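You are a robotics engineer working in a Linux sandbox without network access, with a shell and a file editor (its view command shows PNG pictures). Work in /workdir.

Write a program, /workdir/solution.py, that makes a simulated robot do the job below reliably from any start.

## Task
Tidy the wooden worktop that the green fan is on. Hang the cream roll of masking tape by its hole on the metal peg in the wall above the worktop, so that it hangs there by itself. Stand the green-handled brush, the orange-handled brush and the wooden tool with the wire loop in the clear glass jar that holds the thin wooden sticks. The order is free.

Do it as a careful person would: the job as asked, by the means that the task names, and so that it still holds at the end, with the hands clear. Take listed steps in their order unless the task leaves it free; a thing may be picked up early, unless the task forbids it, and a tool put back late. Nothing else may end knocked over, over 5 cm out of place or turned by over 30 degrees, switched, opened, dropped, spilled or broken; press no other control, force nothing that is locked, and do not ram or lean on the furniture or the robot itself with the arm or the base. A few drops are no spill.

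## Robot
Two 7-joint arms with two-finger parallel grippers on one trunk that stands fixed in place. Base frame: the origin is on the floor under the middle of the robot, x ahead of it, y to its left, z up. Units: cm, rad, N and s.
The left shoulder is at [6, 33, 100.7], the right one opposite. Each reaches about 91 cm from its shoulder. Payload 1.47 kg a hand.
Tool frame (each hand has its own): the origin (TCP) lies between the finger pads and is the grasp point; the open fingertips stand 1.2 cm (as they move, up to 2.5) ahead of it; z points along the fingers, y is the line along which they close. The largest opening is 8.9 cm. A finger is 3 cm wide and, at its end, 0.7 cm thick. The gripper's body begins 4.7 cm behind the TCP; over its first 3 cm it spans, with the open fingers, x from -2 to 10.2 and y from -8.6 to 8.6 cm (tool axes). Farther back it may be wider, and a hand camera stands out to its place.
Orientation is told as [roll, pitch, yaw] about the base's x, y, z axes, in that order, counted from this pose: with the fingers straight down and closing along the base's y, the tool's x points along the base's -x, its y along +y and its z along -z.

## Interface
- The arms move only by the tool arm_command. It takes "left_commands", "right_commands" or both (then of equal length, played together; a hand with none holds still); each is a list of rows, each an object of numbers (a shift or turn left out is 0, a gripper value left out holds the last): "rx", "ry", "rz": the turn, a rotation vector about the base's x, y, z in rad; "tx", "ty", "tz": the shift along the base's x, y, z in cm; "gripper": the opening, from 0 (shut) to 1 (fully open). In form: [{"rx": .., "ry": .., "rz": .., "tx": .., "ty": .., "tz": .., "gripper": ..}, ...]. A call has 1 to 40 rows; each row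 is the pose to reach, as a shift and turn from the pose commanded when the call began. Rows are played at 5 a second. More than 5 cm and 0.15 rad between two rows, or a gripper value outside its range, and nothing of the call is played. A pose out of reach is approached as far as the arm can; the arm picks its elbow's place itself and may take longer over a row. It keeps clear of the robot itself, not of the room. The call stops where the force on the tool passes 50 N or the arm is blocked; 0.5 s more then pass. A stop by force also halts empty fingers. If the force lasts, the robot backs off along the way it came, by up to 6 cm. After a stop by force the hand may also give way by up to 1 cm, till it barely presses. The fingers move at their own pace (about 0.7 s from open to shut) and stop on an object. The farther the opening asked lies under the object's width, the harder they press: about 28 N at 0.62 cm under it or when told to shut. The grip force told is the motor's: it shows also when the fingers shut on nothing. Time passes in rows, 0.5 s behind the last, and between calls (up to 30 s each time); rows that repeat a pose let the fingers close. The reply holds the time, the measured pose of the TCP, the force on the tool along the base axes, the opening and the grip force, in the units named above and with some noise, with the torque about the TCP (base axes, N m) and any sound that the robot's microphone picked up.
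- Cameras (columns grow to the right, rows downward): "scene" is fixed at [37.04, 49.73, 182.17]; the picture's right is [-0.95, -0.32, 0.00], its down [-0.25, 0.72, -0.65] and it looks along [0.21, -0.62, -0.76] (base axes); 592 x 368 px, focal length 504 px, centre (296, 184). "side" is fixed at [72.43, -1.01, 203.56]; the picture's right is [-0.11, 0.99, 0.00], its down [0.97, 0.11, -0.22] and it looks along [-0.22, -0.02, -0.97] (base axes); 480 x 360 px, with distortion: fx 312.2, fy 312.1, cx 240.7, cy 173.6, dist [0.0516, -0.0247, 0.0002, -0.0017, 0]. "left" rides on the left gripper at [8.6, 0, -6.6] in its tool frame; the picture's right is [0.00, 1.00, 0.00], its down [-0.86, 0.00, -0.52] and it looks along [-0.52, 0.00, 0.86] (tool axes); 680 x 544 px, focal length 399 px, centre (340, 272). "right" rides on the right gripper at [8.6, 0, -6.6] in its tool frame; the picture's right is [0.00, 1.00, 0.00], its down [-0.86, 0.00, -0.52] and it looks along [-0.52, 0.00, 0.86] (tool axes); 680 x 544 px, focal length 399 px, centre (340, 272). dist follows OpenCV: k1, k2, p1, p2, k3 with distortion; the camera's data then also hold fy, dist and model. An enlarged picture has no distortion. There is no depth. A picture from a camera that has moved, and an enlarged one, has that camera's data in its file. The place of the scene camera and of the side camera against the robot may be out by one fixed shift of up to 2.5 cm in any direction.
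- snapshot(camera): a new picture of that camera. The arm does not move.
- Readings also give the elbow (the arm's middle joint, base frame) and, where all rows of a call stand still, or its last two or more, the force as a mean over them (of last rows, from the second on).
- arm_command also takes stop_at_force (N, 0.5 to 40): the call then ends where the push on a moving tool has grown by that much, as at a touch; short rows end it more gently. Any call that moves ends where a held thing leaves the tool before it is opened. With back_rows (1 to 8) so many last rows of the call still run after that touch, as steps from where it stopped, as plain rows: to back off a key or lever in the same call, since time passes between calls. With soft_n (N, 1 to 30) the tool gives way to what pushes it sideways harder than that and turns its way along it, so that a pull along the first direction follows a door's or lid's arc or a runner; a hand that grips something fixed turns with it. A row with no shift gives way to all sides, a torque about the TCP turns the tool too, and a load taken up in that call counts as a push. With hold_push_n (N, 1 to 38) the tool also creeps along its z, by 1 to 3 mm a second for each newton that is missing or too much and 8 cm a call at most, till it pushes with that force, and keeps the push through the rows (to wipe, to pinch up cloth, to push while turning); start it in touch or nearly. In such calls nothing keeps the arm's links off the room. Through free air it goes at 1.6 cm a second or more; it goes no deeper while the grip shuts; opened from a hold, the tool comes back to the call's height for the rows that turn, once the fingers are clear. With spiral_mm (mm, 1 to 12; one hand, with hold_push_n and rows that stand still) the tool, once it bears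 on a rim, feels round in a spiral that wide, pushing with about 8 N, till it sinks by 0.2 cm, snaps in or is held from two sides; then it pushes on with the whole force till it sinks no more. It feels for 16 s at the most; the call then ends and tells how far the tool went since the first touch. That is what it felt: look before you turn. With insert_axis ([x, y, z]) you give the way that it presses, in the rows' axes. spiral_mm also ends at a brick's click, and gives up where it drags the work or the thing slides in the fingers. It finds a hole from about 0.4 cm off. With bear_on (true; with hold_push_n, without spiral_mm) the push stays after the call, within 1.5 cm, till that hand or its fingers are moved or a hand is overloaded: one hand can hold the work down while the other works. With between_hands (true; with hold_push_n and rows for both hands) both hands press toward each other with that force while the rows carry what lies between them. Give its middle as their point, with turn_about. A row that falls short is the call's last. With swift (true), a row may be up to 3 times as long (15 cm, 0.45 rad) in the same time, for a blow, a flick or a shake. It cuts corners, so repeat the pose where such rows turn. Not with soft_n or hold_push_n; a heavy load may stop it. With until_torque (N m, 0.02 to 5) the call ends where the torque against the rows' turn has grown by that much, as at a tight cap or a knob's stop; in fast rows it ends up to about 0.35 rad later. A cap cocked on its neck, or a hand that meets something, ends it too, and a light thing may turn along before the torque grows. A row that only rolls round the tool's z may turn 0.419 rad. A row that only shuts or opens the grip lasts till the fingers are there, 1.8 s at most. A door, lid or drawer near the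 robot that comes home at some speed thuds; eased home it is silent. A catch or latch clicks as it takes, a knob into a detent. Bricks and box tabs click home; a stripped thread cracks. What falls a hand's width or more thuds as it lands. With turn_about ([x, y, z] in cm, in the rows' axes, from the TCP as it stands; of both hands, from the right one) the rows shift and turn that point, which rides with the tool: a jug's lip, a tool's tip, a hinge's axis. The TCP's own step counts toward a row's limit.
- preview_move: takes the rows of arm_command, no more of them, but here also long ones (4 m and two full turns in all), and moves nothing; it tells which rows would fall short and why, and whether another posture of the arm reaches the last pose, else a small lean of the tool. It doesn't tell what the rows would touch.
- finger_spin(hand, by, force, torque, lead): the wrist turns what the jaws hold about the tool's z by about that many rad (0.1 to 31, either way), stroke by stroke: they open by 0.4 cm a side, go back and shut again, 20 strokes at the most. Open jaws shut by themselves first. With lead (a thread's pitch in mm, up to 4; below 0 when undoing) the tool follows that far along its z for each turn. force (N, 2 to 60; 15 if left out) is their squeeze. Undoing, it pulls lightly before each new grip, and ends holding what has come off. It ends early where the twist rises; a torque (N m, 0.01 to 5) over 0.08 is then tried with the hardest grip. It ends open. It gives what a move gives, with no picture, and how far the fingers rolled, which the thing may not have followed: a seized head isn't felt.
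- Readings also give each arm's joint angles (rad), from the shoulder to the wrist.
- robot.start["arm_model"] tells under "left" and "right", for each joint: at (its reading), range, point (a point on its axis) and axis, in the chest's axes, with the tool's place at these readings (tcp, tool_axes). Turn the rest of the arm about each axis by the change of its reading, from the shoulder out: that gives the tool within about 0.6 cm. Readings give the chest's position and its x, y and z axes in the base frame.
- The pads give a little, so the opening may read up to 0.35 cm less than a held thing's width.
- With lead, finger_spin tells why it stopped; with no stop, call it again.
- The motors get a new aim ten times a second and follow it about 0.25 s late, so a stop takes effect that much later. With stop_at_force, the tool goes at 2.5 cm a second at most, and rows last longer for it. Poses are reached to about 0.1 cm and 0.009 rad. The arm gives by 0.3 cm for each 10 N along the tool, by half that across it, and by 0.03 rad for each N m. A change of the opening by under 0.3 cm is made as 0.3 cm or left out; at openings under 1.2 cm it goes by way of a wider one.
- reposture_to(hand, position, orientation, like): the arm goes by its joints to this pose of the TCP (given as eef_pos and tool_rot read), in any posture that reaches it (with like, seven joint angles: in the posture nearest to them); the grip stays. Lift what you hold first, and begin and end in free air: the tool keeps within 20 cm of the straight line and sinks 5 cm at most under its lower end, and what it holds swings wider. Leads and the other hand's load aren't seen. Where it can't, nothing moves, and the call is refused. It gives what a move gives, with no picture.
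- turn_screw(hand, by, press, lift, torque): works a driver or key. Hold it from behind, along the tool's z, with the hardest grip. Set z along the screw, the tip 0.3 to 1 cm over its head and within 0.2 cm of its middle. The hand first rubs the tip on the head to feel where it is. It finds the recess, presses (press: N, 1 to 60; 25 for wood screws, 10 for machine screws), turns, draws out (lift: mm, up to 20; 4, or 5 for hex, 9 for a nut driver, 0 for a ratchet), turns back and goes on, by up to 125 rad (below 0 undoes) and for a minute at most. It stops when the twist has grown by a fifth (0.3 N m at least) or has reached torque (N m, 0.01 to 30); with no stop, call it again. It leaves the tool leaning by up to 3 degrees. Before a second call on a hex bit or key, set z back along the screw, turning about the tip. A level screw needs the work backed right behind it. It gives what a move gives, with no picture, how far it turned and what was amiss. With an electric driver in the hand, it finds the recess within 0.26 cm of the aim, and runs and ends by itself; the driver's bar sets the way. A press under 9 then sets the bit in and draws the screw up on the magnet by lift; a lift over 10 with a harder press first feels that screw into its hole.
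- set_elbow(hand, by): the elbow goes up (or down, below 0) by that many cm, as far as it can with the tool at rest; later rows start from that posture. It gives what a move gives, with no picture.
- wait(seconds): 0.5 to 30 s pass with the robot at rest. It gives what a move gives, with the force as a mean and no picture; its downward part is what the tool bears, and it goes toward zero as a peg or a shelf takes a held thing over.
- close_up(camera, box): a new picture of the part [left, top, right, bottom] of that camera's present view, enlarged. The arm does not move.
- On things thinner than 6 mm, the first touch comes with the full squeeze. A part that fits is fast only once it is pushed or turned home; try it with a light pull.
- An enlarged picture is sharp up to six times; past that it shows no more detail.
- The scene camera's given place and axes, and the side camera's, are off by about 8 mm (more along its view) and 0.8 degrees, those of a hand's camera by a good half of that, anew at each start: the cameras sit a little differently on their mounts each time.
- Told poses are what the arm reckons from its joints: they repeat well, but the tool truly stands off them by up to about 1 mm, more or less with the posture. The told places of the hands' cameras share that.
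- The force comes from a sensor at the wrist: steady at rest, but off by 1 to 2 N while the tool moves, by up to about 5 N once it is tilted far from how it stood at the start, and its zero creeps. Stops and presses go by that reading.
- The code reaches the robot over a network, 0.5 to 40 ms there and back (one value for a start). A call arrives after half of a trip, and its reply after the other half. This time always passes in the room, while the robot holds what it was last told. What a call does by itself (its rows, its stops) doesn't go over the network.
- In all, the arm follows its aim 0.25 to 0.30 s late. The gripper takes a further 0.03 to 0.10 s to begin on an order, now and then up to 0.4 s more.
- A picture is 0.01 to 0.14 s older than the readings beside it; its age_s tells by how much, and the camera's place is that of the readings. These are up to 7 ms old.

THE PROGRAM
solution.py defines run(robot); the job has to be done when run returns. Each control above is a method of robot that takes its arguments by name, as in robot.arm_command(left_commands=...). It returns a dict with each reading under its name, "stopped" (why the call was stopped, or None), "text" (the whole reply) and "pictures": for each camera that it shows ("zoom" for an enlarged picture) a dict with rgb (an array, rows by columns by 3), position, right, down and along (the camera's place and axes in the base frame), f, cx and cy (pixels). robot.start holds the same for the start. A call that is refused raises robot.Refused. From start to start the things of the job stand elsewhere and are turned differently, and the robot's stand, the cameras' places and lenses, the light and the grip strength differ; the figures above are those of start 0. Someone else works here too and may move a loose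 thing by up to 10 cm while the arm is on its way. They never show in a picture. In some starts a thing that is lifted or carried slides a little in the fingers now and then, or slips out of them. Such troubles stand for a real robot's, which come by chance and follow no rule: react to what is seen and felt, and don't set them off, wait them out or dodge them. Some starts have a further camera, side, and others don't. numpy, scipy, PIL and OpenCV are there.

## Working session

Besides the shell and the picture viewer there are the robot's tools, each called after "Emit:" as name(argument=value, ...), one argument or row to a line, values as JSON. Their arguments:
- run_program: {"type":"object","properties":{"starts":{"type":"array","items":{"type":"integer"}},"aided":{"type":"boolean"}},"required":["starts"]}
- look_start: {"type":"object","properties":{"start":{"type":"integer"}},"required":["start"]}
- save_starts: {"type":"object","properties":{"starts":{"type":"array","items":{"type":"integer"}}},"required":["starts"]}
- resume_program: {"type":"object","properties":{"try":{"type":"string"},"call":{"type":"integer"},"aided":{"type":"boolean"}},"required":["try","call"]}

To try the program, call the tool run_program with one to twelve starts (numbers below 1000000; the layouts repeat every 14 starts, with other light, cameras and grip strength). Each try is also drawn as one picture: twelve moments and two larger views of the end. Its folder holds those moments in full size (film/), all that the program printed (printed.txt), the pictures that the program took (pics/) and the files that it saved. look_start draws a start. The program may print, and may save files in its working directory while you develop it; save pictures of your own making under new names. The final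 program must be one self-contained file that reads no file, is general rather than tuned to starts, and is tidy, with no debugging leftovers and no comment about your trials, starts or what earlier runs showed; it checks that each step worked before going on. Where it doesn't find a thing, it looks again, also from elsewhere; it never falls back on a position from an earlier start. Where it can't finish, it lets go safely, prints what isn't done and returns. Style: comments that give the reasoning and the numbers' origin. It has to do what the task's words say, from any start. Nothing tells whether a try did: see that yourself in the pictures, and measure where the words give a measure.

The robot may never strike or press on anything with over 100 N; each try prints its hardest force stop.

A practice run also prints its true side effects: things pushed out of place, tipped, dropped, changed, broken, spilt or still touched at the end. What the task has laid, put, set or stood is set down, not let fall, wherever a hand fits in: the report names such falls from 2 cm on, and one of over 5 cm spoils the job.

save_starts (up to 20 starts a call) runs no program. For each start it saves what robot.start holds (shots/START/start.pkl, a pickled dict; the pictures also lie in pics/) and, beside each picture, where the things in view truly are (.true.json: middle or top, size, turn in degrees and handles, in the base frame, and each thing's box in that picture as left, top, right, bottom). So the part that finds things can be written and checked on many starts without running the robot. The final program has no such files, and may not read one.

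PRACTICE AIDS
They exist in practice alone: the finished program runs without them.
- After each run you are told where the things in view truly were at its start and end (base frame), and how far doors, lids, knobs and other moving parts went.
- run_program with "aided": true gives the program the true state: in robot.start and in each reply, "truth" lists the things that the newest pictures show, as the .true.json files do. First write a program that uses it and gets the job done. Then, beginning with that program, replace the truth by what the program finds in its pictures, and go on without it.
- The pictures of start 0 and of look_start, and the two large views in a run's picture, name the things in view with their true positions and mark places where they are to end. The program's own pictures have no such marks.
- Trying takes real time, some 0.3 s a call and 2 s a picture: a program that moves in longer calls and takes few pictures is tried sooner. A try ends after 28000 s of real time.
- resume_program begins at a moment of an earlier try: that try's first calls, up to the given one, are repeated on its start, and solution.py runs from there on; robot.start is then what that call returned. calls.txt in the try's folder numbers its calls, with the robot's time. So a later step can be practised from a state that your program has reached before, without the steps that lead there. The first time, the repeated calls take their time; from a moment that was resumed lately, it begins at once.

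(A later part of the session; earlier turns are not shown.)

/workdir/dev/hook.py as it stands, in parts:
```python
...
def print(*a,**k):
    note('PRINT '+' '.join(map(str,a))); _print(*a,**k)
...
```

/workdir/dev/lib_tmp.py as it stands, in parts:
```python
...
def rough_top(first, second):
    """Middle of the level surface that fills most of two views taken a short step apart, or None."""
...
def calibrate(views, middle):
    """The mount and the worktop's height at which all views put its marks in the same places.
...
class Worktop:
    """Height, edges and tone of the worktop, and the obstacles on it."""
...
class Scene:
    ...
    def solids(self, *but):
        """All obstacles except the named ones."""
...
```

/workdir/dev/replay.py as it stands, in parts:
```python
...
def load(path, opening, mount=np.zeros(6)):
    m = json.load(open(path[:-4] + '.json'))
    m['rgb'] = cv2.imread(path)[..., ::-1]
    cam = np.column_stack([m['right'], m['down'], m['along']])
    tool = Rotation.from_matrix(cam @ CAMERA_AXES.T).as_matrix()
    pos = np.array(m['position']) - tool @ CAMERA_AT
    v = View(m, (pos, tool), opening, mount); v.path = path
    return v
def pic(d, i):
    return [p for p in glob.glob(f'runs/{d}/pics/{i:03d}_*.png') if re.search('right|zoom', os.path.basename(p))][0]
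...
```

```bash
cd /workdir && sed -n 1210,1570p solution.py
```

```text
            return match(centre + values[:3], turn(values[3] * UP) @ WALL_AXES)

        tried = itertools.product(np.arange(-5, 0.1, 0.5), np.arange(-0.8, 0.9, 0.2), np.arange(-0.6, 0.7, 0.2),
                                  (-0.3, 0, 0.3))
        values, best = best_near(score, max(np.array(list(tried)), key=score), (0.3, 0.1, 0.1, 0.1))
        if best > 0.3:
            return True
    return False


# ---------------------------------------------------------------------------
# Taking a tool. The hand leans over its head and pinches the ferrule with the pads' corners.
# A quarter turn then hangs it foot down, with the hand beside the jar and clear of the sticks.
# ---------------------------------------------------------------------------

LEAN = np.radians(55)       # the more the hand leans, the nearer it gets to the rim later
# held: the tool's foot and direction in the tool frame, once the fingers have shut
Grasp = collections.namedtuple("Grasp", "pose opening along held for_jar")
# The outline of a pad, seen along the closing line.
PAD_OUTLINE = np.vstack([np.linspace(a, b, 30) for a, b in itertools.pairwise([
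    (-PAD_HALF_WIDTH, 0, -1), (-PAD_HALF_WIDTH, 0, fingertip(1)),
    (PAD_HALF_WIDTH, 0, fingertip(1)), (PAD_HALF_WIDTH, 0, -1)])])


def pinch(tool, place, z, along, yaw, pitch, roll=0.0, spare=0.8, for_jar=False):
    """Grasp of a lying tool at this place along it, with the lowest corner of the pads on the wood."""
    foot, direction = place
    frame, radius, point = hand_axes(yaw, pitch, roll), tool.radius(along), foot + along * direction
    pad = PAD_OUTLINE @ frame.T
    span = pad[pad[:, 2] < pad[:, 2].min() + 1.5 * radius] @ heading(yaw)      # the part that meets the tool
    skew = abs(np.sin(yaw - bearing(direction)))
    # Room for the tool between the pads, also where it passes askew, and some to spare on each side.
    opening = (np.ptp(span) * skew + 2 * radius) / np.sqrt(1 - skew ** 2) + 2 * spare
    position = point - heading(yaw) * (span.max() + span.min()) / 2
    position[2] = z - pad[:, 2].min() + (opening / 2 + 0.7) * abs(np.sin(roll))
    # Shutting, the pads centre the tool and turn it square to them.
    squared = unit(direction @ frame * (1, 0, 1))
    held = (point - position) @ frame * (1, 0, 1) - along * squared, squared
    return Grasp((position, frame), opening, along, held, for_jar)


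def room_for(grasp, solids):
    """Least clearance of the hand on its way down to the grasp."""
    poses = [shifted(grasp.pose, rise * UP) for rise in (0, HOVER / 2, HOVER)]
    room = np.inf if all(map(reachable, poses)) else -np.inf
    for pose in poses:
        room = min(room, clearance(pose, grasp.opening, solids)) if room > 0 else room
    return room


def jar_pinch(tool, place, z):
    return pinch(tool, place, z, tool.pinch, bearing(-place[1]), LEAN, for_jar=True)


def tool_grasps(scene, tool):
    """Grasps, best first: the one that serves for the jar, then any by which to lay the tool somewhere better."""
    place, z, solids = scene.lying[tool], scene.top.z, scene.solids("worktop", tool.name)
    grasp = jar_pinch(tool, place, z)
    # The pads need the wood under them to feel its level.
    if room_for(grasp, solids) > 1.2 and scene.top.holds(place[0] + tool.pinch * place[1], 1.0):
        yield grasp
    alongs = [along for along in np.arange(1.5, tool.handle + 1, 1.0)
              if tool.radius(along) > 0.24 and scene.top.holds(place[0] + along * place[1], 1.0)]
    pitches = (0, 15, -15, 30, -30, 45, 60)
    # Square grasps first; only a tool wedged between obstacles needs the hand askew or tipped sideways.
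    for skews, rolls, spare, least in (((0,), (0,), 0.8, 1.2), ((0, 15, -15, 30, -30, 40, -40), (0, 5, -5), 0.45, 0.2)):
        rated = []
        for along, side, pitch, skew, roll in itertools.product(alongs, (0, 180), pitches, skews, rolls):
            if roll and tool.radius(along) < 0.35:      # tipped pads would miss a thin handle
                continue
            yaw = bearing(place[1]) + np.radians(side + skew)
            grasp = pinch(tool, place, z, along, yaw, np.radians(pitch), np.radians(roll), spare)
            room = room_for(grasp, solids)
            if room > least:
                # A tool taken askew swings round as the pads shut, and needs room for that and for the lift.
                swung = grasp.pose[0] + tool_points(tool, grasp.held) @ grasp.pose[1].T
                lifted = swung + np.outer((0, 1, 2), UP)[:, None]
                cramped = max(1.0 - min(solid.clearance(lifted).min() for solid in solids), 0)
                awkward = abs(along - tool.length / 2) / 20 + abs(pitch) / 200 + abs(skew) / 150 + abs(roll) / 25
                rated.append((min(room, 2.0) - cramped - awkward, grasp))
        yield from (grasp for _, grasp in sorted(rated, key=lambda pair: -pair[0])[:8])


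def tool_in_place(scene, tool, grasp):
    """Whether the tool still shows at its place, from just above the grasp. Only a plain view tells it lengthwise."""
    foot, direction = scene.lying[tool]
    seen, score = fit_lying_tool(ToolMatch(tool, [scene.picture()]), foot, direction)
    shift = seen[0] - foot + grasp.along * (seen[1] - direction)
    return (score > TOOL_GLIMPSED and abs(np.cross(direction, shift)[2]) < 0.3
            and (score < TOOL_SEEN or abs(shift @ direction) < 0.8))


def take_tool(scene, tool):
    """Grip the tool and lift it a little. Returns the grasp."""
    hand, doubted = scene.hand, False
    for _ in range(5):
        # If the look from above finds it unmoved after a doubt, the fingers only hid it.
        certain = scene.look_at_tool(tool, scene.lying[tool]) < 0.4 and doubted
        for grasp in tool_grasps(scene, tool):
            hand.grip(grasp.opening)
            if scene.reach(shifted(grasp.pose, HOVER * UP)):
                break
        else:
            raise Trouble(f"the hand cannot get at the {tool.name}")
        doubted = not (certain or tool_in_place(scene, tool, grasp))
        if doubted:
            continue
        if not hand.feel(shifted(grasp.pose, 0.5 * UP), 3.0, 0.3):
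            hand.feel(shifted(grasp.pose, -0.8 * UP), 3.0, 0.08)      # slowly, so that the pads barely press the wood
        # Higher than the wood, the fingers have come down on the tool or on something else.
        if hand.pose[0][2] - grasp.pose[0][2] < 0.35:
            hand.go(shifted(hand.pose, 0.05 * UP))
            width = 2 * tool.radius(grasp.along)
            if scene.shut_on(max(width - 0.4, 0.2), width + 0.35, [tool_points(tool, grasp.held)]):
                del scene.lying[tool]
                scene.brought_to_jar.discard(tool)
                scene.let_into_jar.discard(tool)
                return grasp
        hand.go(shifted(grasp.pose, HOVER * UP), 1.0)
    raise Trouble(f"the fingers did not get hold of the {tool.name}")


def lay_tool(scene, tool, grasp):
    """Lay the held tool down in the open, turned so that the hand can lean over its head."""
    top, solids, (position, frame) = scene.top, scene.solids("worktop"), scene.taken_at[0]
    spots = grid(top.middle, 24, 3.0, top.z + max(tool.radii)).reshape(-1, 3)
    # Nearest first to a spot 6 cm short of the middle, which is clear of the things along the wall.
    spots = spots[np.argsort(np.linalg.norm(spots - top.middle + (6, 0, 0), axis=1))]
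    spots = spots[top.holds(spots, tool.length / 2 + 1)]
    for least, centre, swing in itertools.product((3.0, 1.5), spots, (45, 75, 15, 105, -15, -45)):
        direction = -heading(bearing(centre - SHOULDER) + np.radians(swing))
        place = centre - direction * tool.length / 2, direction
        laid = turn((bearing(direction) - bearing(frame @ grasp.held[1])) * UP) @ frame
        pose = np.append((centre - laid @ tool_points(tool, grasp.held).mean(0))[:2], position[2]), laid
        next_grasp = jar_pinch(tool, place, top.z)      # it has to work even if the tool rolls a little
        if (min(solid.clearance(tool_points(tool, place)) for solid in solids) > least
                and reachable(next_grasp.pose, 4.0) and room_for(next_grasp, solids) > least
                and room_for(grasp._replace(pose=pose), solids) > least
                and scene.reach(shifted(pose, HOVER * UP))):
            break
    else:
        raise Trouble(f"no free place to lay the {tool.name}")
    scene.set_down(pose, grasp.opening)
    scene.lying[tool] = place


# ---------------------------------------------------------------------------
# Standing it in the jar.
# ---------------------------------------------------------------------------

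ENTRY_RADIUS = 1.8      # the foot goes down this far from the jar's axis, on the hand's side of the sticks
ABOVE_RIM = (JAR_HEIGHT + 2.0) * UP
RELEASE_OPENING = 1.8


def entry_sides(scene, tried):
    """Sides of the jar (as angles), best first: free of sticks, toward the open worktop, not tried in vain.
    From above, an empty jar shows only circles: any edge across them belongs to something that stands in it."""
    view, offsets = scene.look_into_jar(), grid((0, 0), JAR_RADIUS, 0.05, 0)
    sheet = cv2.GaussianBlur(view.sample(view.tone, scene.jar + JAR_HEIGHT * UP + offsets), (0, 0), 1.5)
    gx, gy = (cv2.Sobel(sheet, cv2.CV_32F, *order) / 2 for order in ((1, 0), (0, 1)))
    radius, angle = np.linalg.norm(offsets, axis=-1), np.arctan2(offsets[..., 1], offsets[..., 0])
    across = np.linalg.norm(gx * offsets[..., 1:2] - gy * offsets[..., :1], axis=-1) / np.maximum(radius, 0.5)
    # The floor shows within 2 cm of the middle, and feet there do no harm. What shows further out leans on the rim.
    clutter = np.clip(across / 0.1 - 0.5, 0, 1) * (radius > 2.1) * (radius < JAR_RADIUS - 0.1)

    def cost(side):
        def near(other, width):
            return np.exp(-(wrap(other - side) / width) ** 2)

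        return (np.sum(clutter * near(angle, 1.0)) / max(clutter.sum(), 1)
                - 0.2 * near(bearing(scene.top.middle - scene.jar), 1.0)
                + sum(0.2 * near(other, 0.3) for other in tried))

    sides = sorted(np.radians(np.arange(-180, 180, 10)), key=cost)
    return sides


def holding_pose(held, foot, side):
    """Hand pose, on that side, that has the held tool's foot at this place. Its head leans 4 degrees
    away from the hand, so that it tips toward the far rim when it is let go."""
    frame = hand_axes(side, np.arctan2(held[1][0], -held[1][2]) + np.radians(4))
    return foot - frame @ held[0], frame


def withdrawn(pose, side):
    """Where the open fingers are clear of the tool that they have let go."""
    return shifted(pose, -3 * pose[1][:, 2] + 2 * heading(side) + UP)


def wait_by_jar(scene, held, side):
    """Hold the tool upright on that side of the jar, where the camera has the jar's foot in view and
    bare wood behind the tool's foot. False if there is no such place, or no room to go in from there."""
    out, solids = heading(side), scene.solids("worktop")
    lowest = holding_pose(held, scene.jar + ENTRY_RADIUS * out + 2 * UP, side)
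    if not all(reachable(pose) and clearance(pose, RELEASE_OPENING, scene.solids("jar", "sticks")) > 1.0
               for pose in (lowest, withdrawn(lowest, side))):
        return False
    for away, aside in itertools.product((13, 18), (7, -7, 10, -10)):
        foot = scene.jar + ABOVE_RIM + away * out + aside * np.cross(UP, out)
        pose = holding_pose(held, foot, side)
        # Lines of sight past the last 3 cm of the tool and 3 cm more, from there on to the wood.
        eye, ends = pose[0] + pose[1] @ CAMERA_AT, foot + np.outer((-3, -1.5, 0, 1.5, 3), UP)
        behind = np.linspace(ends, eye + (ends - eye) * (scene.top.z - eye[2]) / (ends[:, 2:] - eye[2]), 12)
        if (min(solid.clearance(behind).min() for solid in solids) > 1.5 and scene.top.holds(behind[-1], 1).all()
                and reachable(pose, 2.0) and scene.reach(pose)):
            return True
    return False


def lower_into_jar(scene, tool, gripped, side):
    """From beside the jar, take the tool down into it. False, with the tool outside again, if it did not go in."""
    hand, out = scene.hand, heading(side)
    held = held_tool(tool, scene.picture(), gripped)
    if held is None:
        raise Trouble(f"the {tool.name} is not seen in the hand")
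    scene.load = [tool_points(tool, held)]
    if not scene.sees_jar():
        return False
    # The foot comes in over the rim from outside the sticks' reach.
    outside, entry = (holding_pose(held, scene.jar + ABOVE_RIM + away * out, side) for away in (7, ENTRY_RADIUS))
    scene.brought_to_jar.add(tool)
    hand.follow(between(hand.pose, outside, 2.0) + between(outside, entry, 1.0))
    # Down till the foot feels the floor or the fingers are 0.35 cm above the rim.
    points = entry[0] + hand_points(RELEASE_OPENING) @ entry[1].T - scene.jar
    over_rim = points[np.linalg.norm(points[:, :2], axis=1) < JAR_RADIUS + 0.3]
    depth = min(over_rim[:, 2].min() - JAR_HEIGHT - 0.35, ABOVE_RIM[2] - JAR_FLOOR + 0.4)
    touched = hand.feel(shifted(entry, -depth * UP), 2.5, 0.3)
    # Stopped over 1.5 cm short, it has met a stick or the rim, unless it has slipped in by itself.
    if hand.shut or (entry[0][2] - hand.pose[0][2] > depth - 1.5 and scene.sees_jar()):
        return True
    hand.follow(between(hand.pose, entry, 1.0) + between(entry, outside, 1.0))
    return False


def stand_tool(scene, tool, gripped, sides):
    hand, tried = scene.hand, []
    for _ in range(5):
        side = next((side for side in sides if wait_by_jar(scene, gripped, side)), None)
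        if side is None:
            raise Trouble("the hand cannot get at the jar")
        if lower_into_jar(scene, tool, gripped, side):
            scene.let_go(RELEASE_OPENING)
            scene.let_into_jar.add(tool)
            hand.go(withdrawn(hand.pose, side), 0.7)
            hand.go(shifted(hand.pose, 5 * UP + heading(side)))
            return
        tried.append(side)
        sides = entry_sides(scene, tried)
    raise Trouble(f"the {tool.name} did not go into the jar")


def carry_to_jar(scene, tool):
    # The jar is looked into first, so that the tool is carried only a short way, and low.
    sides = entry_sides(scene, [])
    for _ in range(4):
        grasp = take_tool(scene, tool)
        if grasp.for_jar:
            return stand_tool(scene, tool, grasp.held, sides)
        lay_tool(scene, tool, grasp)
    raise Trouble(f"the {tool.name} could not be turned to suit the hand")


def shows_in_jar(scene, tool):
    """Whether the tool is seen in the jar. Sticks may hide it from one side, so the hand looks from up to three."""
    for angle in bearing(scene.top.middle - scene.jar) + np.radians((25, -20, 95)):
        eye = scene.jar + 18 * heading(angle) + 30 * UP
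        view = scene.look(eye, scene.jar + 5 * UP, heading(angle - np.pi / 2), zoom=2)
        if standing_score(tool, view, scene.jar) > TOOL_STANDS:
            return True
    return False


# ---------------------------------------------------------------------------
# The job.
# ---------------------------------------------------------------------------

ROLL = collections.namedtuple("Thing", "name")("roll of tape")
THINGS = [ROLL, *TOOLS]
ROUNDS = 8


def park_left_arm(robot):
    """The right arm works alone and reaches across to about y = 20; the left hand waits well clear of that."""
    shift = max(42 - robot.start["left_eef_pos"][1], 0)
    robot.arm_command(left_commands=[{"ty": float(y)} for y in np.linspace(0, shift, 14)[1:]])


def tidy_roll(scene):
    """Hang the roll up if it lies on the worktop, and see that it hangs."""
    if scene.peg is None:
        scene.find_peg()
    if scene.roll is not None:
        hang_roll(scene)
    if not roll_hangs(scene):
        raise Trouble("the roll is not seen on the peg")


def tidy_tool(scene, tool):
    """Stand the tool in the jar if it lies on the worktop, and see that it stands there."""
    if tool in scene.lying:
        carry_to_jar(scene, tool)
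    # A bright gap between two sticks can pass for pale wood, so only a tool that was brought there is looked for.
    if tool not in scene.brought_to_jar:
        raise Trouble(f"the {tool.name} was not found")
    if shows_in_jar(scene, tool):
        return
    if tool not in scene.let_into_jar:
        raise Trouble(f"the {tool.name} is not seen in the jar")
    # Pale wood behind glass and brushes may not show at all. It went in, so it is there unless it lies outside.
    scene.survey()
    if tool in scene.lying:
        raise Trouble(f"the {tool.name} lies outside the jar")


def recover(scene):
    """Put back what the hand still holds, and withdraw."""
    if scene.load and not scene.hand.shut:
        scene.put_back()
    scene.load = []
    if scene.top:
        scene.rest()


def run(robot):
    """Go through the things in rounds. A setback passes on to the next thing, after a fresh survey.
    Once all are in place, one more round looks whether they have stayed there and the worktop is clear."""
    scene, undone, surveyed = Scene(Hand(robot)), set(THINGS), False
    park_left_arm(robot)
    for _ in range(ROUNDS):
        last_look = not undone
        surveyed = surveyed and not last_look
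        for thing in THINGS:
            try:
                if not surveyed:
                    recover(scene)
                    scene.survey()
                    surveyed = True
                if thing is ROLL:
                    tidy_roll(scene)
                else:
                    tidy_tool(scene, thing)
                undone.discard(thing)
            except (Trouble, robot.Refused) as trouble:
                print(f"Setback with the {thing.name}: {trouble}")
                undone.add(thing)
                surveyed = False
        if last_look and not undone:
            break
    for _ in range(3):
        try:
            recover(scene)
            break
        except (Trouble, robot.Refused) as trouble:
            print(f"Setback while withdrawing: {trouble}")
    for thing in THINGS:
        if thing in undone:
            print(f"Not done: the {thing.name} is not seen in its place.")
```

```bash
cd /workdir && cat dev/replay.py dev/pics.py dev/build.py; ls src dev; python dev/pics.py 026_start500015 0 60 4
```

```text
import json, sys, glob, os, re
import numpy as np, cv2
exec(open('dev/lib_tmp.py').read())
def load(path, opening, mount=np.zeros(6)):
    m = json.load(open(path[:-4] + '.json'))
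    m['rgb'] = cv2.imread(path)[..., ::-1]
    cam = np.column_stack([m['right'], m['down'], m['along']])
    tool = Rotation.from_matrix(cam @ CAMERA_AXES.T).as_matrix()
    pos = np.array(m['position']) - tool @ CAMERA_AT
    v = View(m, (pos, tool), opening, mount); v.path = path
    return v
def pic(d, i):
    return [p for p in glob.glob(f'runs/{d}/pics/{i:03d}_*.png') if re.search('right|zoom', os.path.basename(p))][0]
def first_survey(d):
    ps = sorted(glob.glob(f'runs/{d}/pics/*_right.png'))[1:]
    z0 = int(os.path.basename(sorted(glob.glob(f'runs/{d}/pics/*_zoom.png'))[0])[:3])
    ps = [p for p in ps if int(os.path.basename(p)[:3]) < z0][:-1]
    views = [load(p, 8.88) for p in ps[:7]]
    middle = rough_top(*views[:2]) + (9, 0, 0)
    mount, z, marks = calibrate(views, middle)
    return Worktop(views, z, marks), mount, views
import sys, glob, cv2, numpy as np
d, first, last = sys.argv[1], int(sys.argv[2]), int(sys.argv[3])
cols = int(sys.argv[4]) if len(sys.argv) > 4 else 5
import json, os, re
ps = [p for p in sorted(glob.glob(f'runs/{d}/pics/*.png')) if re.search('right|zoom', os.path.basename(p))]
ps = [p for p in ps if first <= int(os.path.basename(p)[:3]) <= last]
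w = 1500 // cols; h = w * 4 // 5
tiles = []
for p in ps:
    t = cv2.resize(cv2.imread(p), (w, h), interpolation=cv2.INTER_AREA)
    cv2.putText(t, os.path.basename(p)[:-4], (4, 18), 0, 0.6, (0, 255, 255), 2)
    tiles.append(t)
while len(tiles) % cols: tiles.append(np.zeros_like(tiles[0]))
cv2.imwrite('dev/m1.png', np.vstack([np.hstack(tiles[i:i+cols]) for i in range(0, len(tiles), cols)]))
print(len(ps))
import glob,sys
src=''.join(open(f).read() for f in sorted(glob.glob('src/p*.py')))
if sys.argv[1:]==['final']:
    src=''.join(l for l in src.splitlines(True) if not l.rstrip().endswith('#DEV'))
else: src+=open('dev/hook.py').read()
open('solution.py','w').write(src); compile(src,'solution.py','exec'); print(len(src.splitlines()),'lines')
dev:
base.py
base2.py
build.py
cal14.pkl
cal15.pkl
cal16.pkl
cal17.pkl
cal18.pkl
cal19.pkl
cal20.pkl
cal21.pkl
cal22.pkl
cal23.pkl
cal24.pkl
cal25.pkl
ds.py
ends.png
ends.py
f1.txt
f2.txt
fake.py
faults.py
faults2.py
final_v1.py
final_v2.py
final_v3.py
g.py
hook.py
inhand.pkl
inhand.py
lib_tmp.py
load.py
m1.png
m2.png
mont.py
o1.txt
o2.txt
pairs12.pkl
pics.py
replay.py
rl.py
scores.pkl
src_bak1
src_bak2
src_bak3
src_bak4
sub.py
sum.sh
t.py
t1.py
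t2.py
t_57722.py
t_69315.py
t_bot.py
t_cal.py
t_cal2.py
t_cal3.py
t_fp.py
t_fp2.py
t_gate.py
t_held.py
t_inhand.py
t_inhand2.py
t_jar.py
t_jarmap.py
t_rollmap.py
t_scores.py
t_scores2.py
t_st.py

src:
p1_geometry.py
p2a_calib.py
p2b_worktop.py
p2c_tools.py
p2d_round.py
p3_hand.py
p4_scene.py
p5_roll.py
p6_stand.py
p7_run.py
17
```

View /workdir/dev/m1.png

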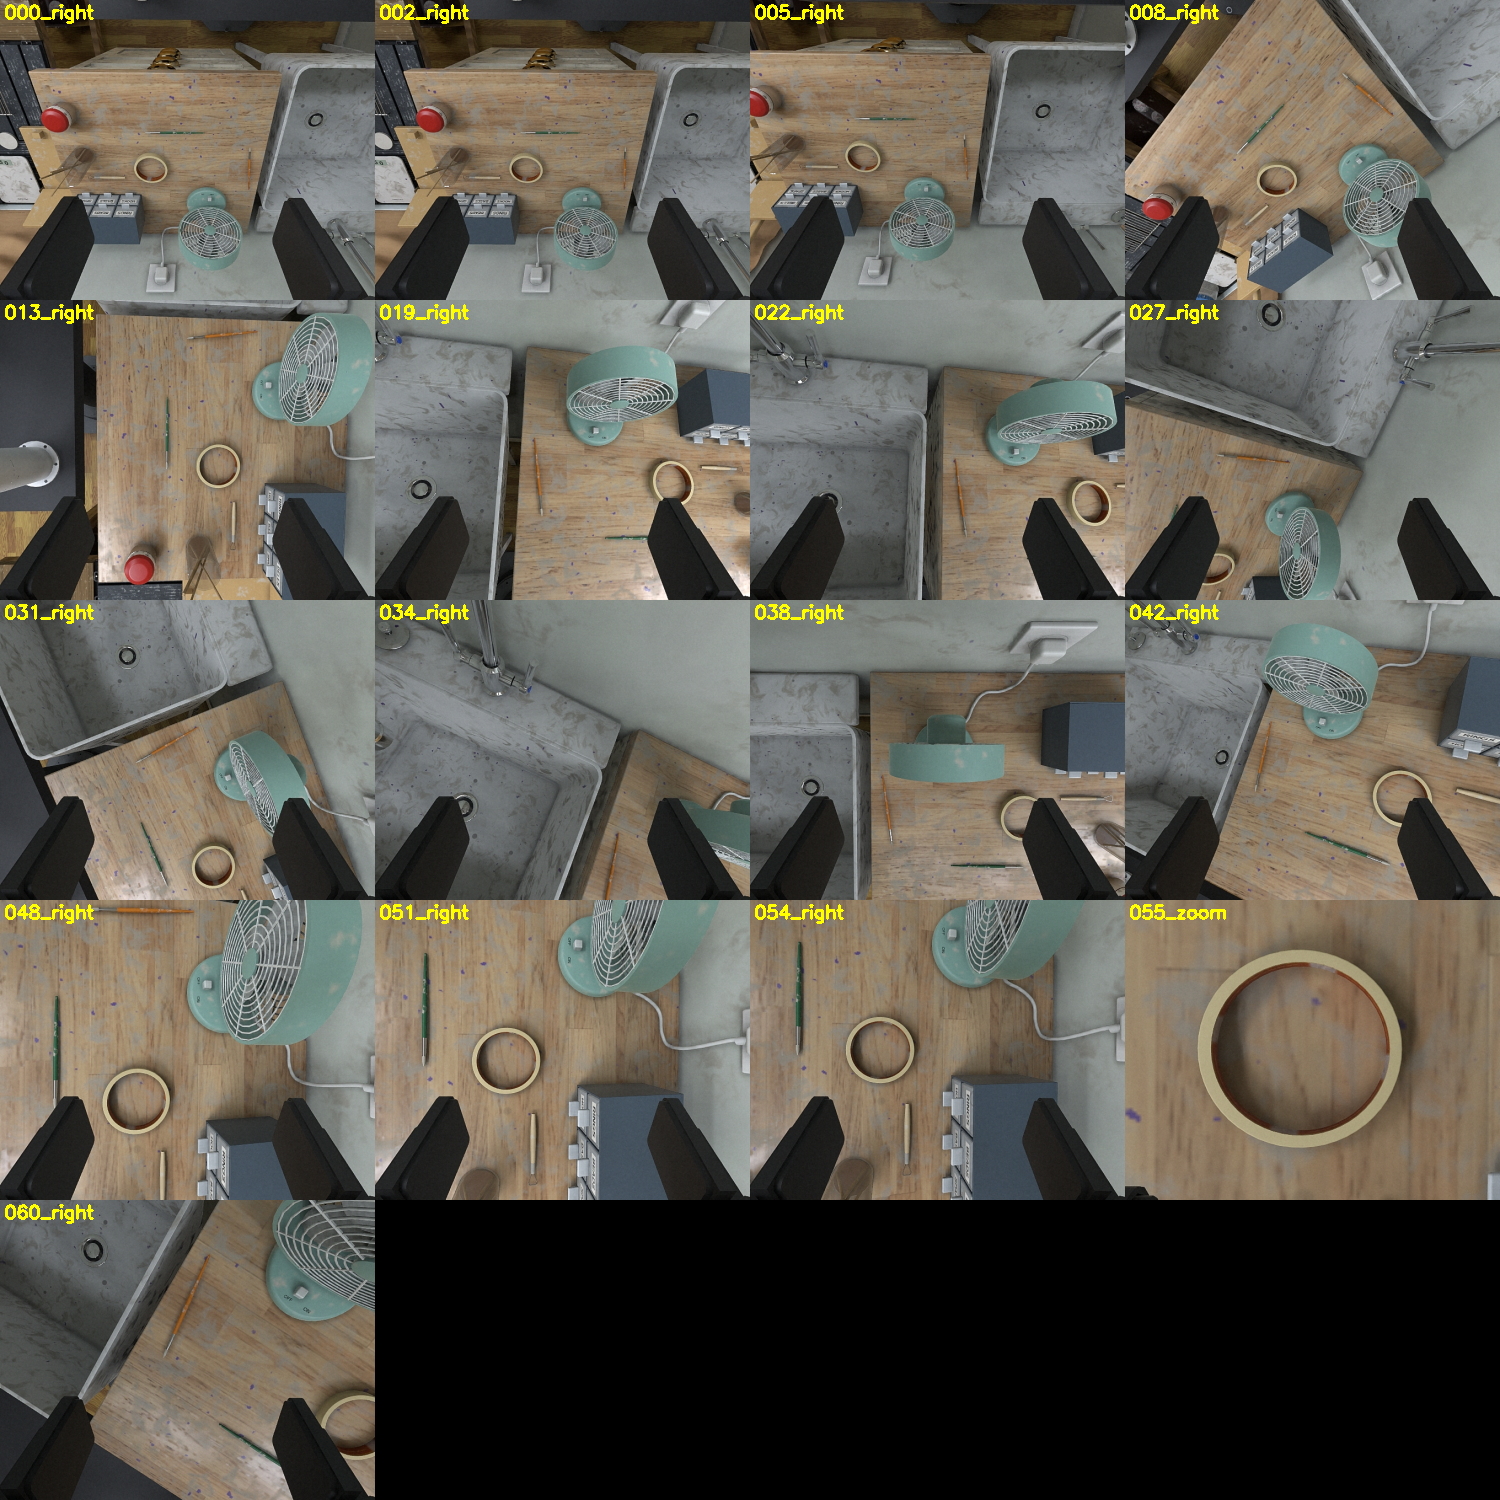

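```bash
cd /workdir && cp solution.py dev/final_v3_check.py && cat > solution.py <<'EOF'
def run(robot):
    s = robot.start
    for k, v in s.items():
        if k not in ("pictures", "arm_model"):
            print(k, v)
    robot.snapshot(camera="scene")
    try:
        robot.snapshot(camera="side")
    except Exception as e:
        print(e)
    robot.snapshot(camera="left")
    r = robot.wait(seconds=1)
    print(r["text"])
EOF
python - <<'EOF'
import json
for c in ("scene","side","left","right"):
    m=json.load(open(f'/workdir/runs/026_start500015/pics/000_{c}.json')); print(c,m)
EOF
ls runs/026_start500015/film; cat runs/026_start500015/printed.txt | head -3
```

```text
scene {'position': [68.13, -65.59, 187.03], 'right': [0.9593, 0.2822, 0.0], 'down': [0.2345, -0.797, -0.5566], 'along': [-0.1571, 0.534, -0.8307], 'f': 330.6, 'cx': 296.0, 'cy': 184.0, 'age_s': 0.04}
side {'position': [29.72, 10.8, 202.19], 'right': [-0.7092, -0.705, 0.0], 'down': [-0.6537, 0.6576, -0.3745], 'along': [0.264, -0.2656, -0.9272], 'f': 493.4, 'cx': 240.7, 'cy': 173.6, 'fy': 493.3, 'dist': [0.0516, -0.0247, 0.0002, -0.0017, 0], 'model': 'radial', 'age_s': 0.03}
left {'position': [24.1, 32.98, 129.69], 'right': [-0.0013, 1.0, -0.0014], 'down': [0.8554, 0.0018, 0.5181], 'along': [0.5181, -0.0006, -0.8554], 'f': 399.1, 'cx': 340.0, 'cy': 272.0, 'age_s': 0.017}
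right {'position': [14.92, -21.7, 141.15], 'right': [-0.001, 1.0, -0.0013], 'down': [0.8561, 0.0015, 0.5168], 'along': [0.5168, -0.0007, -0.8561], 'f': 399.1, 'cx': 340.0, 'cy': 272.0, 'age_s': 0.021}
00_0s.png
01_67s.png
02_107s.png
03_178s.png
04_299s.png
05_427s.png
06_667s.png
07_888s.png
08_1100s.png
09_1359s.png
10_1587s.png
11_1951s.png
Setback with the roll of tape: stopped (left hand): the arm was blocked (forearm on something outside); the commanded pose is now the measured one
Setback with the wire loop tool: the wire loop tool was not found
Setback with the green brush: the worktop was not felt under the load
```

Emit:
resume_program(
  try="026_start500015",
  call=15,
)

```text
start 500015: the program ran to its end; ended at 24 s after 4 calls; force stops 0; side effects: none; picture: runs/027_start500015/film.png
truly, at the start (base frame, cm): masking tape roll middle [53.8, -32.0, 87.9], turned -90.0 degrees; wall peg top [81.5, -5.0, 127.5], turned -90.0 degrees; worn green brush middle [42.4, -24.8, 87.3], turned 90.0 degrees; stick jar top [49.8, -51.0, 87.5], turned -90.0 degrees; worn orange brush middle [54.6, -2.8, 87.3], turned 8.0 degrees; wire loop tool middle [57.8, -46.1, 87.4], turned -90.0 degrees; tap spout middle [71.7, 32.5, 113.0], turned to 0.0 degrees (shut 0.0, open 60.0)
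truly, at the end (base frame, cm): masking tape roll middle [53.8, -32.0, 87.9], turned -90.0 degrees; wall peg top [81.5, -5.0, 127.5], turned -90.0 degrees; worn green brush middle [42.4, -24.8, 87.3], turned 90.0 degrees; stick jar top [49.8, -51.0, 87.5], turned -90.0 degrees; worn orange brush middle [54.6, -2.8, 87.3], turned 8.0 degrees; wire loop tool middle [57.8, -46.1, 87.4], turned -90.0 degrees; fan rotor middle [67.8, -15.0, 100.5], turned to -0.0 degrees (shut 0.0, open 360.0); small drying fan middle [68.0, -15.0, 98.0], turned -90.0 degrees; fan switch middle [64.2, -14.3, 89.6], slid to 0.0 (shut 0.0, open 1.4); tap spout middle [71.7, 32.5, 113.0], turned to 0.0 degrees (shut 0.0, open 60.0)
truly, parts that move: tap spout turns from 0 (shut) to 60 (open) degrees: 0 at the start, 0 to 0 on the way, 0 at the end; fan rotor turns from 0 (shut) to 360 (open) degrees: -0 at the start, -0 to -0 on the way, -0 at the end; fan switch slides from 0 (shut) to 14 (open) mm: 0 at the start, 0 to 0 on the way, 0 at the end; dial turns from 0 (shut) to 355 (open) degrees: 0 at the start, 0 to 0 on the way, 0 at the end; small rings drawer slides from 0 (shut) to 85 (open) mm: 0 at the start, 0 to 0 on the way, 0 at the end
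.09, 122.52]
right_tool_rot: [0.211, 0.756, -2.984]
right_wrist_force: [1.0, 0.2, 0.1]
right_ft_torque: [0.0, 0.1, -0.01]
right_gripper_width: 8.88
right_gripper_force: 0.1
right_joint angles: [-0.733, -0.719, 1.084, 1.78, 0.243, 1.03, 0.339]
right_elbow: [-3.9, -17.89, 124.39]
the left forearm leant on something, up to 66 N
chest position: [0.01, 0.01, 100.69]
chest axes: [[1.0, 0.0001, -0.0003], [-0.0001, 1.0, -0.0002], [0.0003, 0.0002, 1.0]]
hardest press of base, trunk or arm so far: 55 N
stops so far: 1
stopped (left hand): the arm was blocked (forearm on something outside); the commanded pose is now the measured one
clock 22.9
left_eef_pos [32.7, 41.44, 122.93]
left_tool_rot [0.014, 0.002, -0.012]
left_wrist_force [0.0, 0.3, -0.2]
left_ft_torque [-0.06, -0.05, -0.02]
left_gripper_width 8.88
left_gripper_force 0.0
left_joint angles [1.265, -0.885, -0.6, 1.667, -0.578, 2.192, -2.653]
left_elbow [2.83, 52.88, 122.59]
right_eef_pos [48.17, -2.09, 122.52]
right_tool_rot [0.211, 0.756, -2.984]
right_wrist_force [1.0, 0.2, 0.1]
right_ft_torque [0.0, 0.1, -0.01]
right_gripper_width 8.88
right_gripper_force 0.1
right_joint angles [-0.733, -0.719, 1.084, 1.78, 0.243, 1.03, 0.339]
right_elbow [-3.9, -17.89, 124.39]
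the left forearm leant on something, up to 66 N 
chest position [0.01, 0.01, 100.69]
chest axes [[1.0, 0.0001, -0.0003], [-0.0001, 1.0, -0.0002], [0.0003, 0.0002, 1.0]]
hardest press of base, trunk or arm so far 55 N
stops so far 1
stopped (left hand) the arm was blocked (forearm on something outside); the commanded pose is now the measured one
clock: 24.5
left_eef_pos: [32.58, 41.42, 123.03]
left_tool_rot: [0.019, 0.0, -0.012]
left_wrist_force: [0.1, 0.5, -0.1]
left_mean force: [0.05, 0.55, -0.16]
left_ft_torque: [-0.07, 0.01, 0.0]
left_gripper_width: 8.88
left_gripper_force: 0.0
left_joint angles: [1.278, -0.89, -0.597, 1.665, -0.585, 2.199, -2.646]
left_elbow: [3.01, 53.01, 122.49]
right_eef_pos: [48.12, -2.16, 122.49]
right_tool_rot: [0.211, 0.756, -2.986]
right_wrist_force: [0.5, -0.3, 0.1]
right_mean force: [0.43, -0.24, -0.06]
right_ft_torque: [0.03, 0.05, 0.01]
right_gripper_width: 8.88
right_gripper_force: 0.1
right_joint angles: [-0.735, -0.721, 1.084, 1.782, 0.244, 1.03, 0.339]
right_elbow: [-3.91, -17.79, 124.29]
the left forearm leant on something, up to 7 N
chest position: [-0.02, -0.03, 100.69]
chest axes: [[1.0, 0.0, 0.0001], [0.0, 1.0, 0.0003], [-0.0001, -0.0003, 1.0]]
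hardest press of base, trunk or arm so far: 55 N
stops so far: 1
```

```bash
cd /workdir && cp dev/final_v3.py solution.py && ls runs/027_start500015/pics && python - <<'EOF'
import cv2, glob, numpy as np
ps=sorted(glob.glob('runs/027_start500015/pics/*.png'))
print(ps)
ims=[cv2.imread(p) for p in ps if ('scene' in p or 'side' in p or 'left' in p)]
ims+= [cv2.imread('runs/026_start500015/pics/000_scene.png'),cv2.imread('runs/026_start500015/pics/000_side.png')]
t=[cv2.resize(i,(750,int(750*i.shape[0]/i.shape[1]))) for i in ims]
h=max(i.shape[0] for i in t)
t=[np.pad(i,((0,h-i.shape[0]),(0,0),(0,0))) for i in t]
if len(t)%2: t.append(np.zeros_like(t[0]))
cv2.imwrite('dev/m1.png',np.vstack([np.hstack(t[i:i+2]) for i in range(0,len(t),2)]))
EOF
```

```text
020_scene.json
020_scene.png
021_side.json
021_side.png
022_left.json
022_left.png
['runs/027_start500015/pics/020_scene.png', 'runs/027_start500015/pics/021_side.png', 'runs/027_start500015/pics/022_left.png']
```

View /workdir/dev/m1.png

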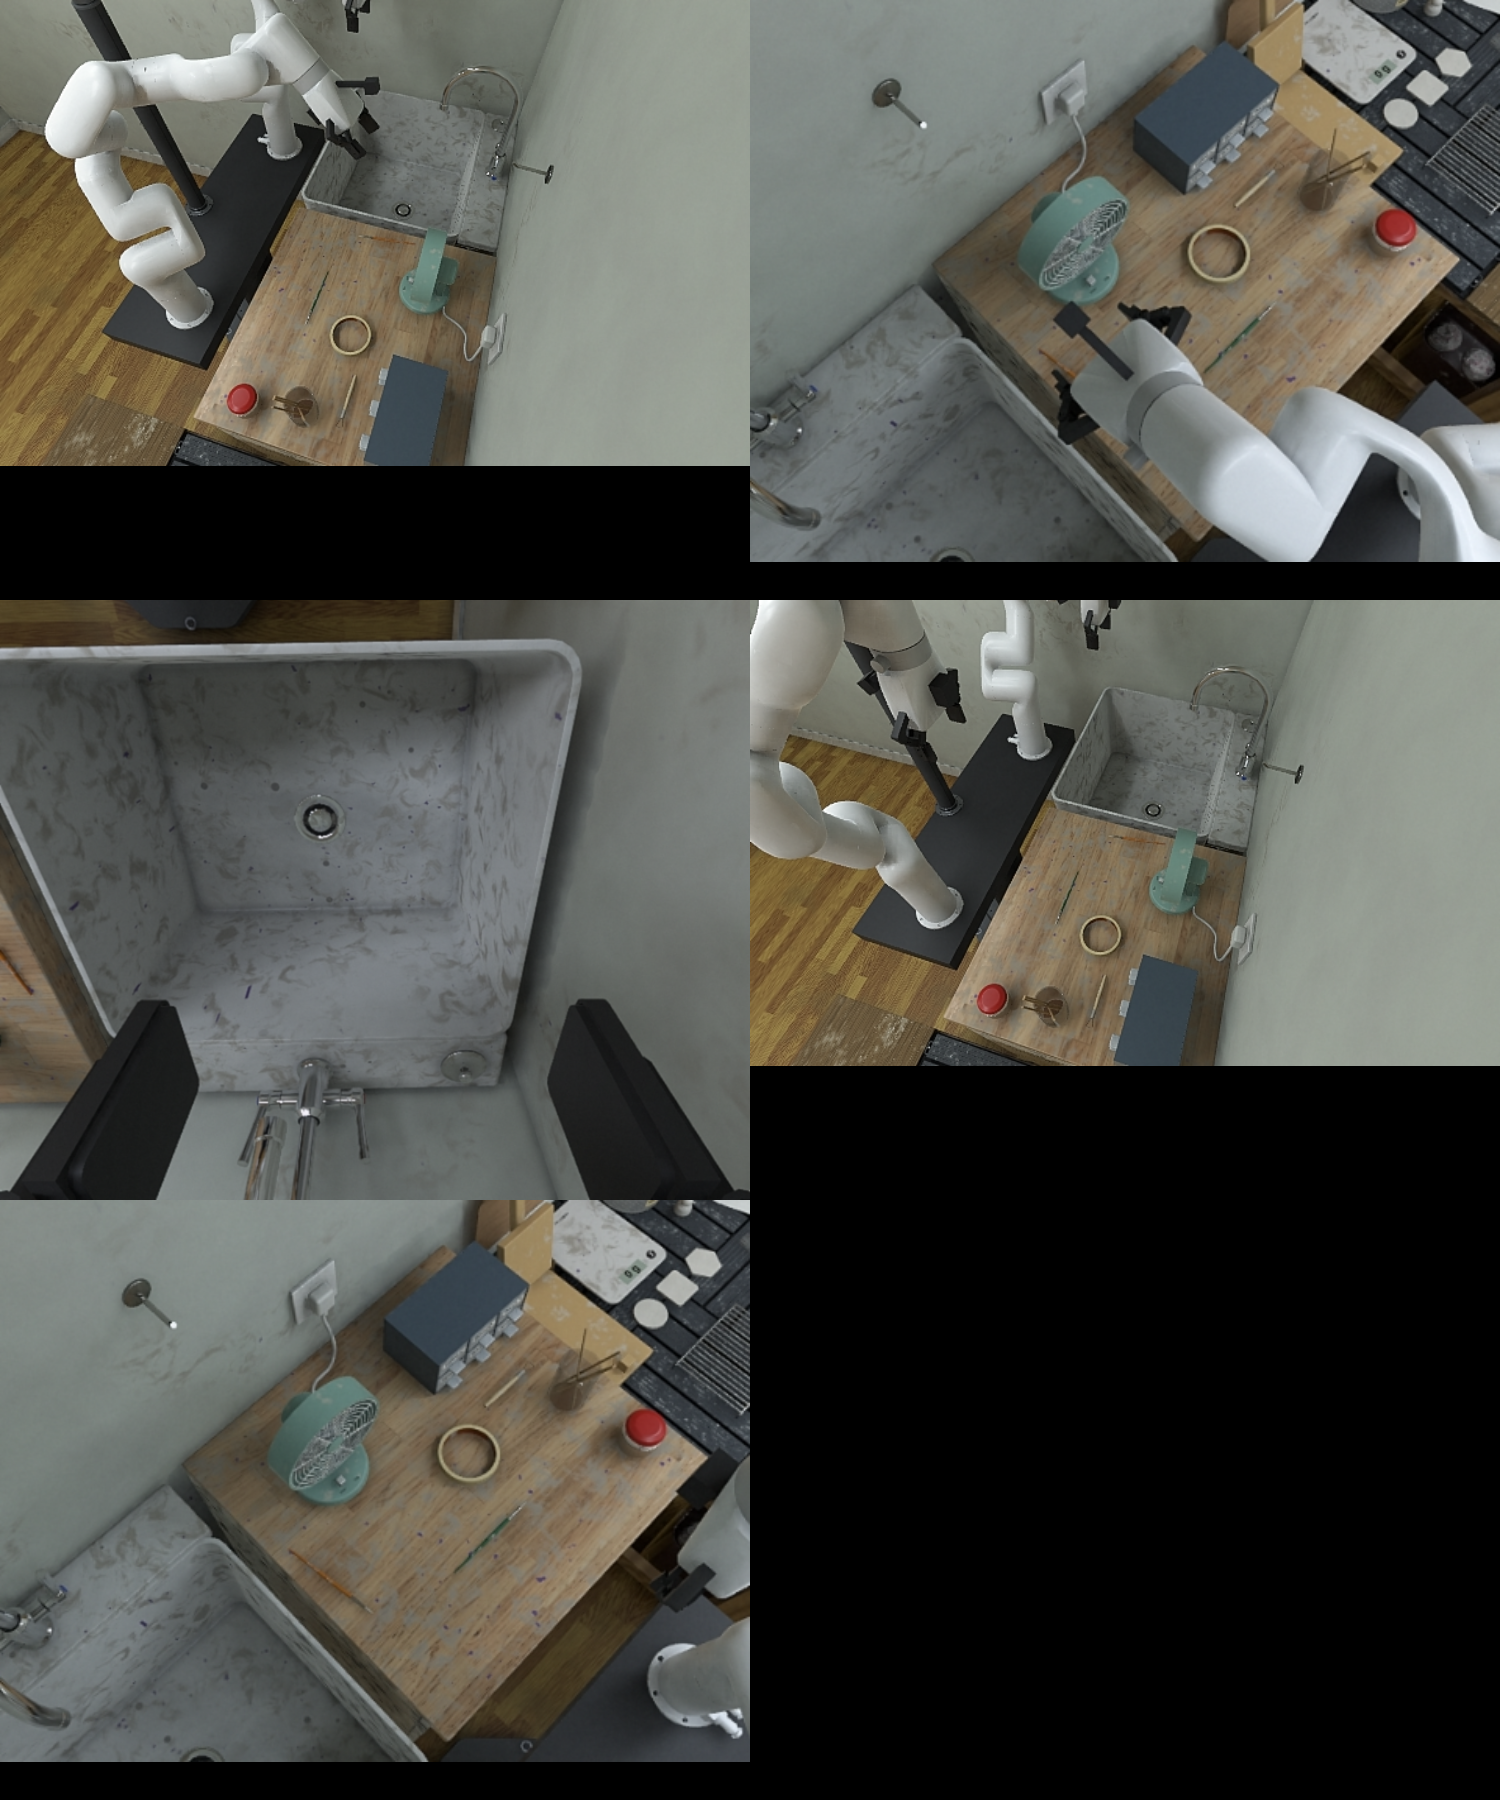

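```bash
cd /workdir && cat dev/hook.py; grep -l "leant\|hardest press" runs/*/*.txt 2>/dev/null | head -50; ls runs/*/log.txt | wc -l; grep -n "#DEV" src/*.py | head -40
```

```text
# ---- development hook ----
import pickle, sys, traceback, time
_LOG=open('log.txt','w'); _VIEWS=[]; _ST={}
def _fmt(v):
    if isinstance(v,(np.ndarray,list,tuple)):
        try: return str(np.round(np.array(v,float),2).tolist()).replace(' ','')
        except Exception: return str(v)
    return '%.2f'%v if isinstance(v,(float,np.floating)) else str(v)
def note(tag,**k):
    h=_ST.get('hand')
    _LOG.write('%5.0f c%d v%d %s: %s\n'%(h.reading['clock'] if h else 0,_ST.get('calls',0),len(_VIEWS)-1,tag,' '.join(f'{a}={_fmt(b)}' for a,b in k.items()))); _LOG.flush()
_print=print
def print(*a,**k):
    note('PRINT '+' '.join(map(str,a))); _print(*a,**k)
_SHORT={'masking tape roll':'roll','wire loop tool':'loop','worn green brush':'green','worn orange brush':'orange','stick jar':'jar','kitchen timer':'timer','small drying fan':'fan','findings chest':'box'}
class _Proxy:
    def __init__(s,r): s._r=r; s.start=r.start; s.Refused=r.Refused
    def __getattr__(s,n):
        f=getattr(s._r,n)
        def g(**k):
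            _ST['calls']=_ST.get('calls',0)+1
            r=f(**k); _ST['last']=r
            if n=='arm_command' and r['stopped'] and 'stop_at_force' not in k: note('STOP',why=r['stopped'][:70],at=r['right_eef_pos'],w=r['right_gripper_width'])
            if n=='arm_command' and r['stopped'] and 'stop_at_force' in k and 'as much as was asked' not in r['stopped']: note('stop',why=r['stopped'])
            if n=='preview_move' and 'every row' not in r['text']: note('preview',t=r['text'][:250])
            return r
        return g
_pic=Hand.picture
def _picture(self,zoom=None,around=None):
    _ST['hand']=self
    v=_pic(self,zoom,around); T={_SHORT[o['name']]:o for o in _ST['last'].get('truth',[]) if o['name'] in _SHORT}
    who=[f.name for f in traceback.extract_stack()[:-1] if f.name not in('picture','look','<listcomp>')][-1]
    p={'f':v.f,'cx':v.centre[0]+0.5,'cy':v.centre[1]+0.5,'position':v.told_eye,'right':v.told_axes[:,0],'down':v.told_axes[:,1],'along':v.told_axes[:,2]}
    _VIEWS.append(dict(who=who,jpg=cv2.imencode('.png',v.rgb)[1].tobytes(),p=p,pose=v.tool_pose,opening=v.opening,truth=T,joints=self.reading['right_joint angles']))
    for n,o in T.items():
        c=np.array(o.get('centre',o.get('top'))); 
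        if 'centre' not in o: c=c+[0,0,4.8]
        near=np.linalg.norm(c-v.tool_pose[0])<9 and v.opening<1.5 and n not in('jar','timer','box','fan')
        if near: note('   truth in hand '+n,at=(c-v.tool_pose[0])@v.tool_pose[1],yaw=o.get('yaw'),tilt=o.get('tilt'))
        elif n in _ST and np.linalg.norm(_ST[n]-c)>0.25: note('   truth moved '+n,to=c,by=c-_ST[n],yaw=o.get('yaw'),tilt=o.get('tilt'))
        _ST[n]=c
    return v
Hand.picture=_picture
_init=Scene.__init__
def _scene_init(self,hand): _init(self,hand); _ST['scene']=self; _ST['hand']=hand
Scene.__init__=_scene_init
_run=run
def run(robot):
    t0=time.time()
    try: _run(_Proxy(robot))
    except Exception as e:
        note('EXCEPTION',tb=traceback.format_exc()[-900:]); _print('EXC',repr(e))
    s=_ST['scene']; note('end',real=time.time()-t0)
    pickle.dump(dict(views=_VIEWS,mount=s.hand.mount,top=s.top and dict(z=s.top.z,wood=s.top.wood,low=s.top.low,high=s.top.high,solids={k:[x.corners for x in v] for k,v in s.top.solids.items()}),jar=s.jar,peg=s.peg),open('data.pkl','wb'))
runs/027_start500015/printed.txt
51
src/p2c_tools.py:151:    note("tool held", gain=gain / tool.handle, start=along[start], end=along[end] - tool.handle, skew=middle[start], step=steps[end]) #DEV
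src/p3_hand.py:217:        note("straighten", was=joints, to=upright, dev=max(np.linalg.norm(p[0] - self.pose[0]) for p in swerve), room=min(clearance(pose, self.opening, solids, load) for pose in swerve)) #DEV
src/p3_hand.py:225:            note("straightened", now=self.reading["right_joint angles"], st=self.reading["stopped"]) #DEV
src/p4_scene.py:125:        note("survey", roll=self.roll, rs=score, **{t.name[:4]: (p[0][0], p[1]) for t, p in finds.items()}) #DEV
src/p4_scene.py:160:            note("tool look", tool=tool.name, s=score, centre=place[0] + place[1] * tool.length / 2, yaw=np.degrees(bearing(place[1]))) #DEV
src/p4_scene.py:188:        note("peg", peg=middle, miss=miss, s=[f[1] for f in fits]) #DEV
src/p4_scene.py:196:        note("jar side", s=score, d=jar - self.jar) #DEV
src/p4_scene.py:211:            note("jar top", jar=jar, s=score) #DEV
src/p4_scene.py:224:        note("grip", w=hand.opening) #DEV
src/p5_roll.py:32:    note("roll look", roll=roll, s=score) #DEV
src/p5_roll.py:79:    note("roll held", s=best, xz=values[:2], tip=np.degrees(values[2]), k=values[3], w=scene.hand.opening, j=scene.hand.reading["right_joint angles"]) #DEV
src/p5_roll.py:119:    note("roll lowered", by=(pose[0] - hand.pose[0]), touched=touched, F=hand.reading["right_wrist_force"], w=hand.opening, j=hand.reading["right_joint angles"]) #DEV
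src/p5_roll.py:143:        note("roll hangs", s=best, at=values) #DEV
src/p6_stand.py:81:    note("glimpse", s=score, aside=np.cross(direction, shift)[2], along=shift @ direction) #DEV
src/p6_stand.py:98:        note("grasp", tool=tool.name, s=grasp.along, jar=grasp.for_jar, ang=np.degrees(hand_angles(grasp.pose)), op=grasp.opening, room=room_for(grasp, scene.solids("worktop", tool.name)), j=hand.reading["right_joint angles"]) #DEV
src/p6_stand.py:104:        note("touch", dz=hand.pose[0][2] - grasp.pose[0][2]) #DEV
src/p6_stand.py:138:    scene.picture() #DEV
src/p6_stand.py:141:    note("laid", centre=centre, yaw=np.degrees(bearing(place[1]))) #DEV
src/p6_stand.py:173:    note("sides", best=[(int(round(np.degrees(s))), cost(s)) for s in sides[:4]]) #DEV
src/p6_stand.py:215:    note("   est in hand", at=held[0] + held[1] * tool.length / 2, w=scene.hand.opening) #DEV
src/p6_stand.py:223:    scene.picture() #DEV
src/p6_stand.py:229:    note("inserted", side=np.degrees(side), touched=touched, foot=hand.pose[0] + hand.pose[1] @ held[0] - scene.jar, depth=depth) #DEV
src/p6_stand.py:270:        note("stands", s=[standing_score(t, view, scene.jar) for t in TOOLS]) #DEV
src/p7_run.py:47:    if scene.top: scene.picture() #DEV
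```

```bash
cd /workdir && cp dev/final_v3.py dev/lib_tmp.py && cat > dev/t_500015.py <<'EOF'
exec(open('dev/replay.py').read())
d='026_start500015'
views=[load(pic(d,i),8.88) for i in (19,22,27,31,34,38,42)]
m=rough_top(*views[:2]); print('rough',m)
middle=m+(9,0,0)
mount,z,marks=calibrate(views,middle)
print(mount.round(3),z,len(marks),np.percentile(marks[:,:2],[0,2,50,98,100],axis=0).round(1))
top=Worktop(views,z,marks)
print('wood',top.wood,top.low,top.high,{k:v[0].corners.mean(0).round(1) for k,v in top.solids.items()})
v0=[load(pic(d,i),8.88) for i in (2,5)]
print('rough first',rough_top(*v0))
EOF
python dev/t_500015.py
```

```text
rough [60.34083692 -6.77335721 87.43038162]
[ 0.002 -0.009 -0.008  0.82   0.389  0.658] 86.7656489302584 1085 [[ 33.  -43.9]
 [ 37.1 -38.9]
 [ 61.7  -5.5]
 [ 83.4  24.6]
 [ 85.3  28.7]]
wood [4.822258   0.11623264 0.15183632] [ 26.54247412 -38.1626181 ] [84.79247412 23.8373819 ] {'fan': array([ 67.9, -15.3,  87.7]), 'drawers': array([ 71.1, -49.3,  91.7])}
rough first [ 45.32573312 -27.28419043  87.55476588]
```

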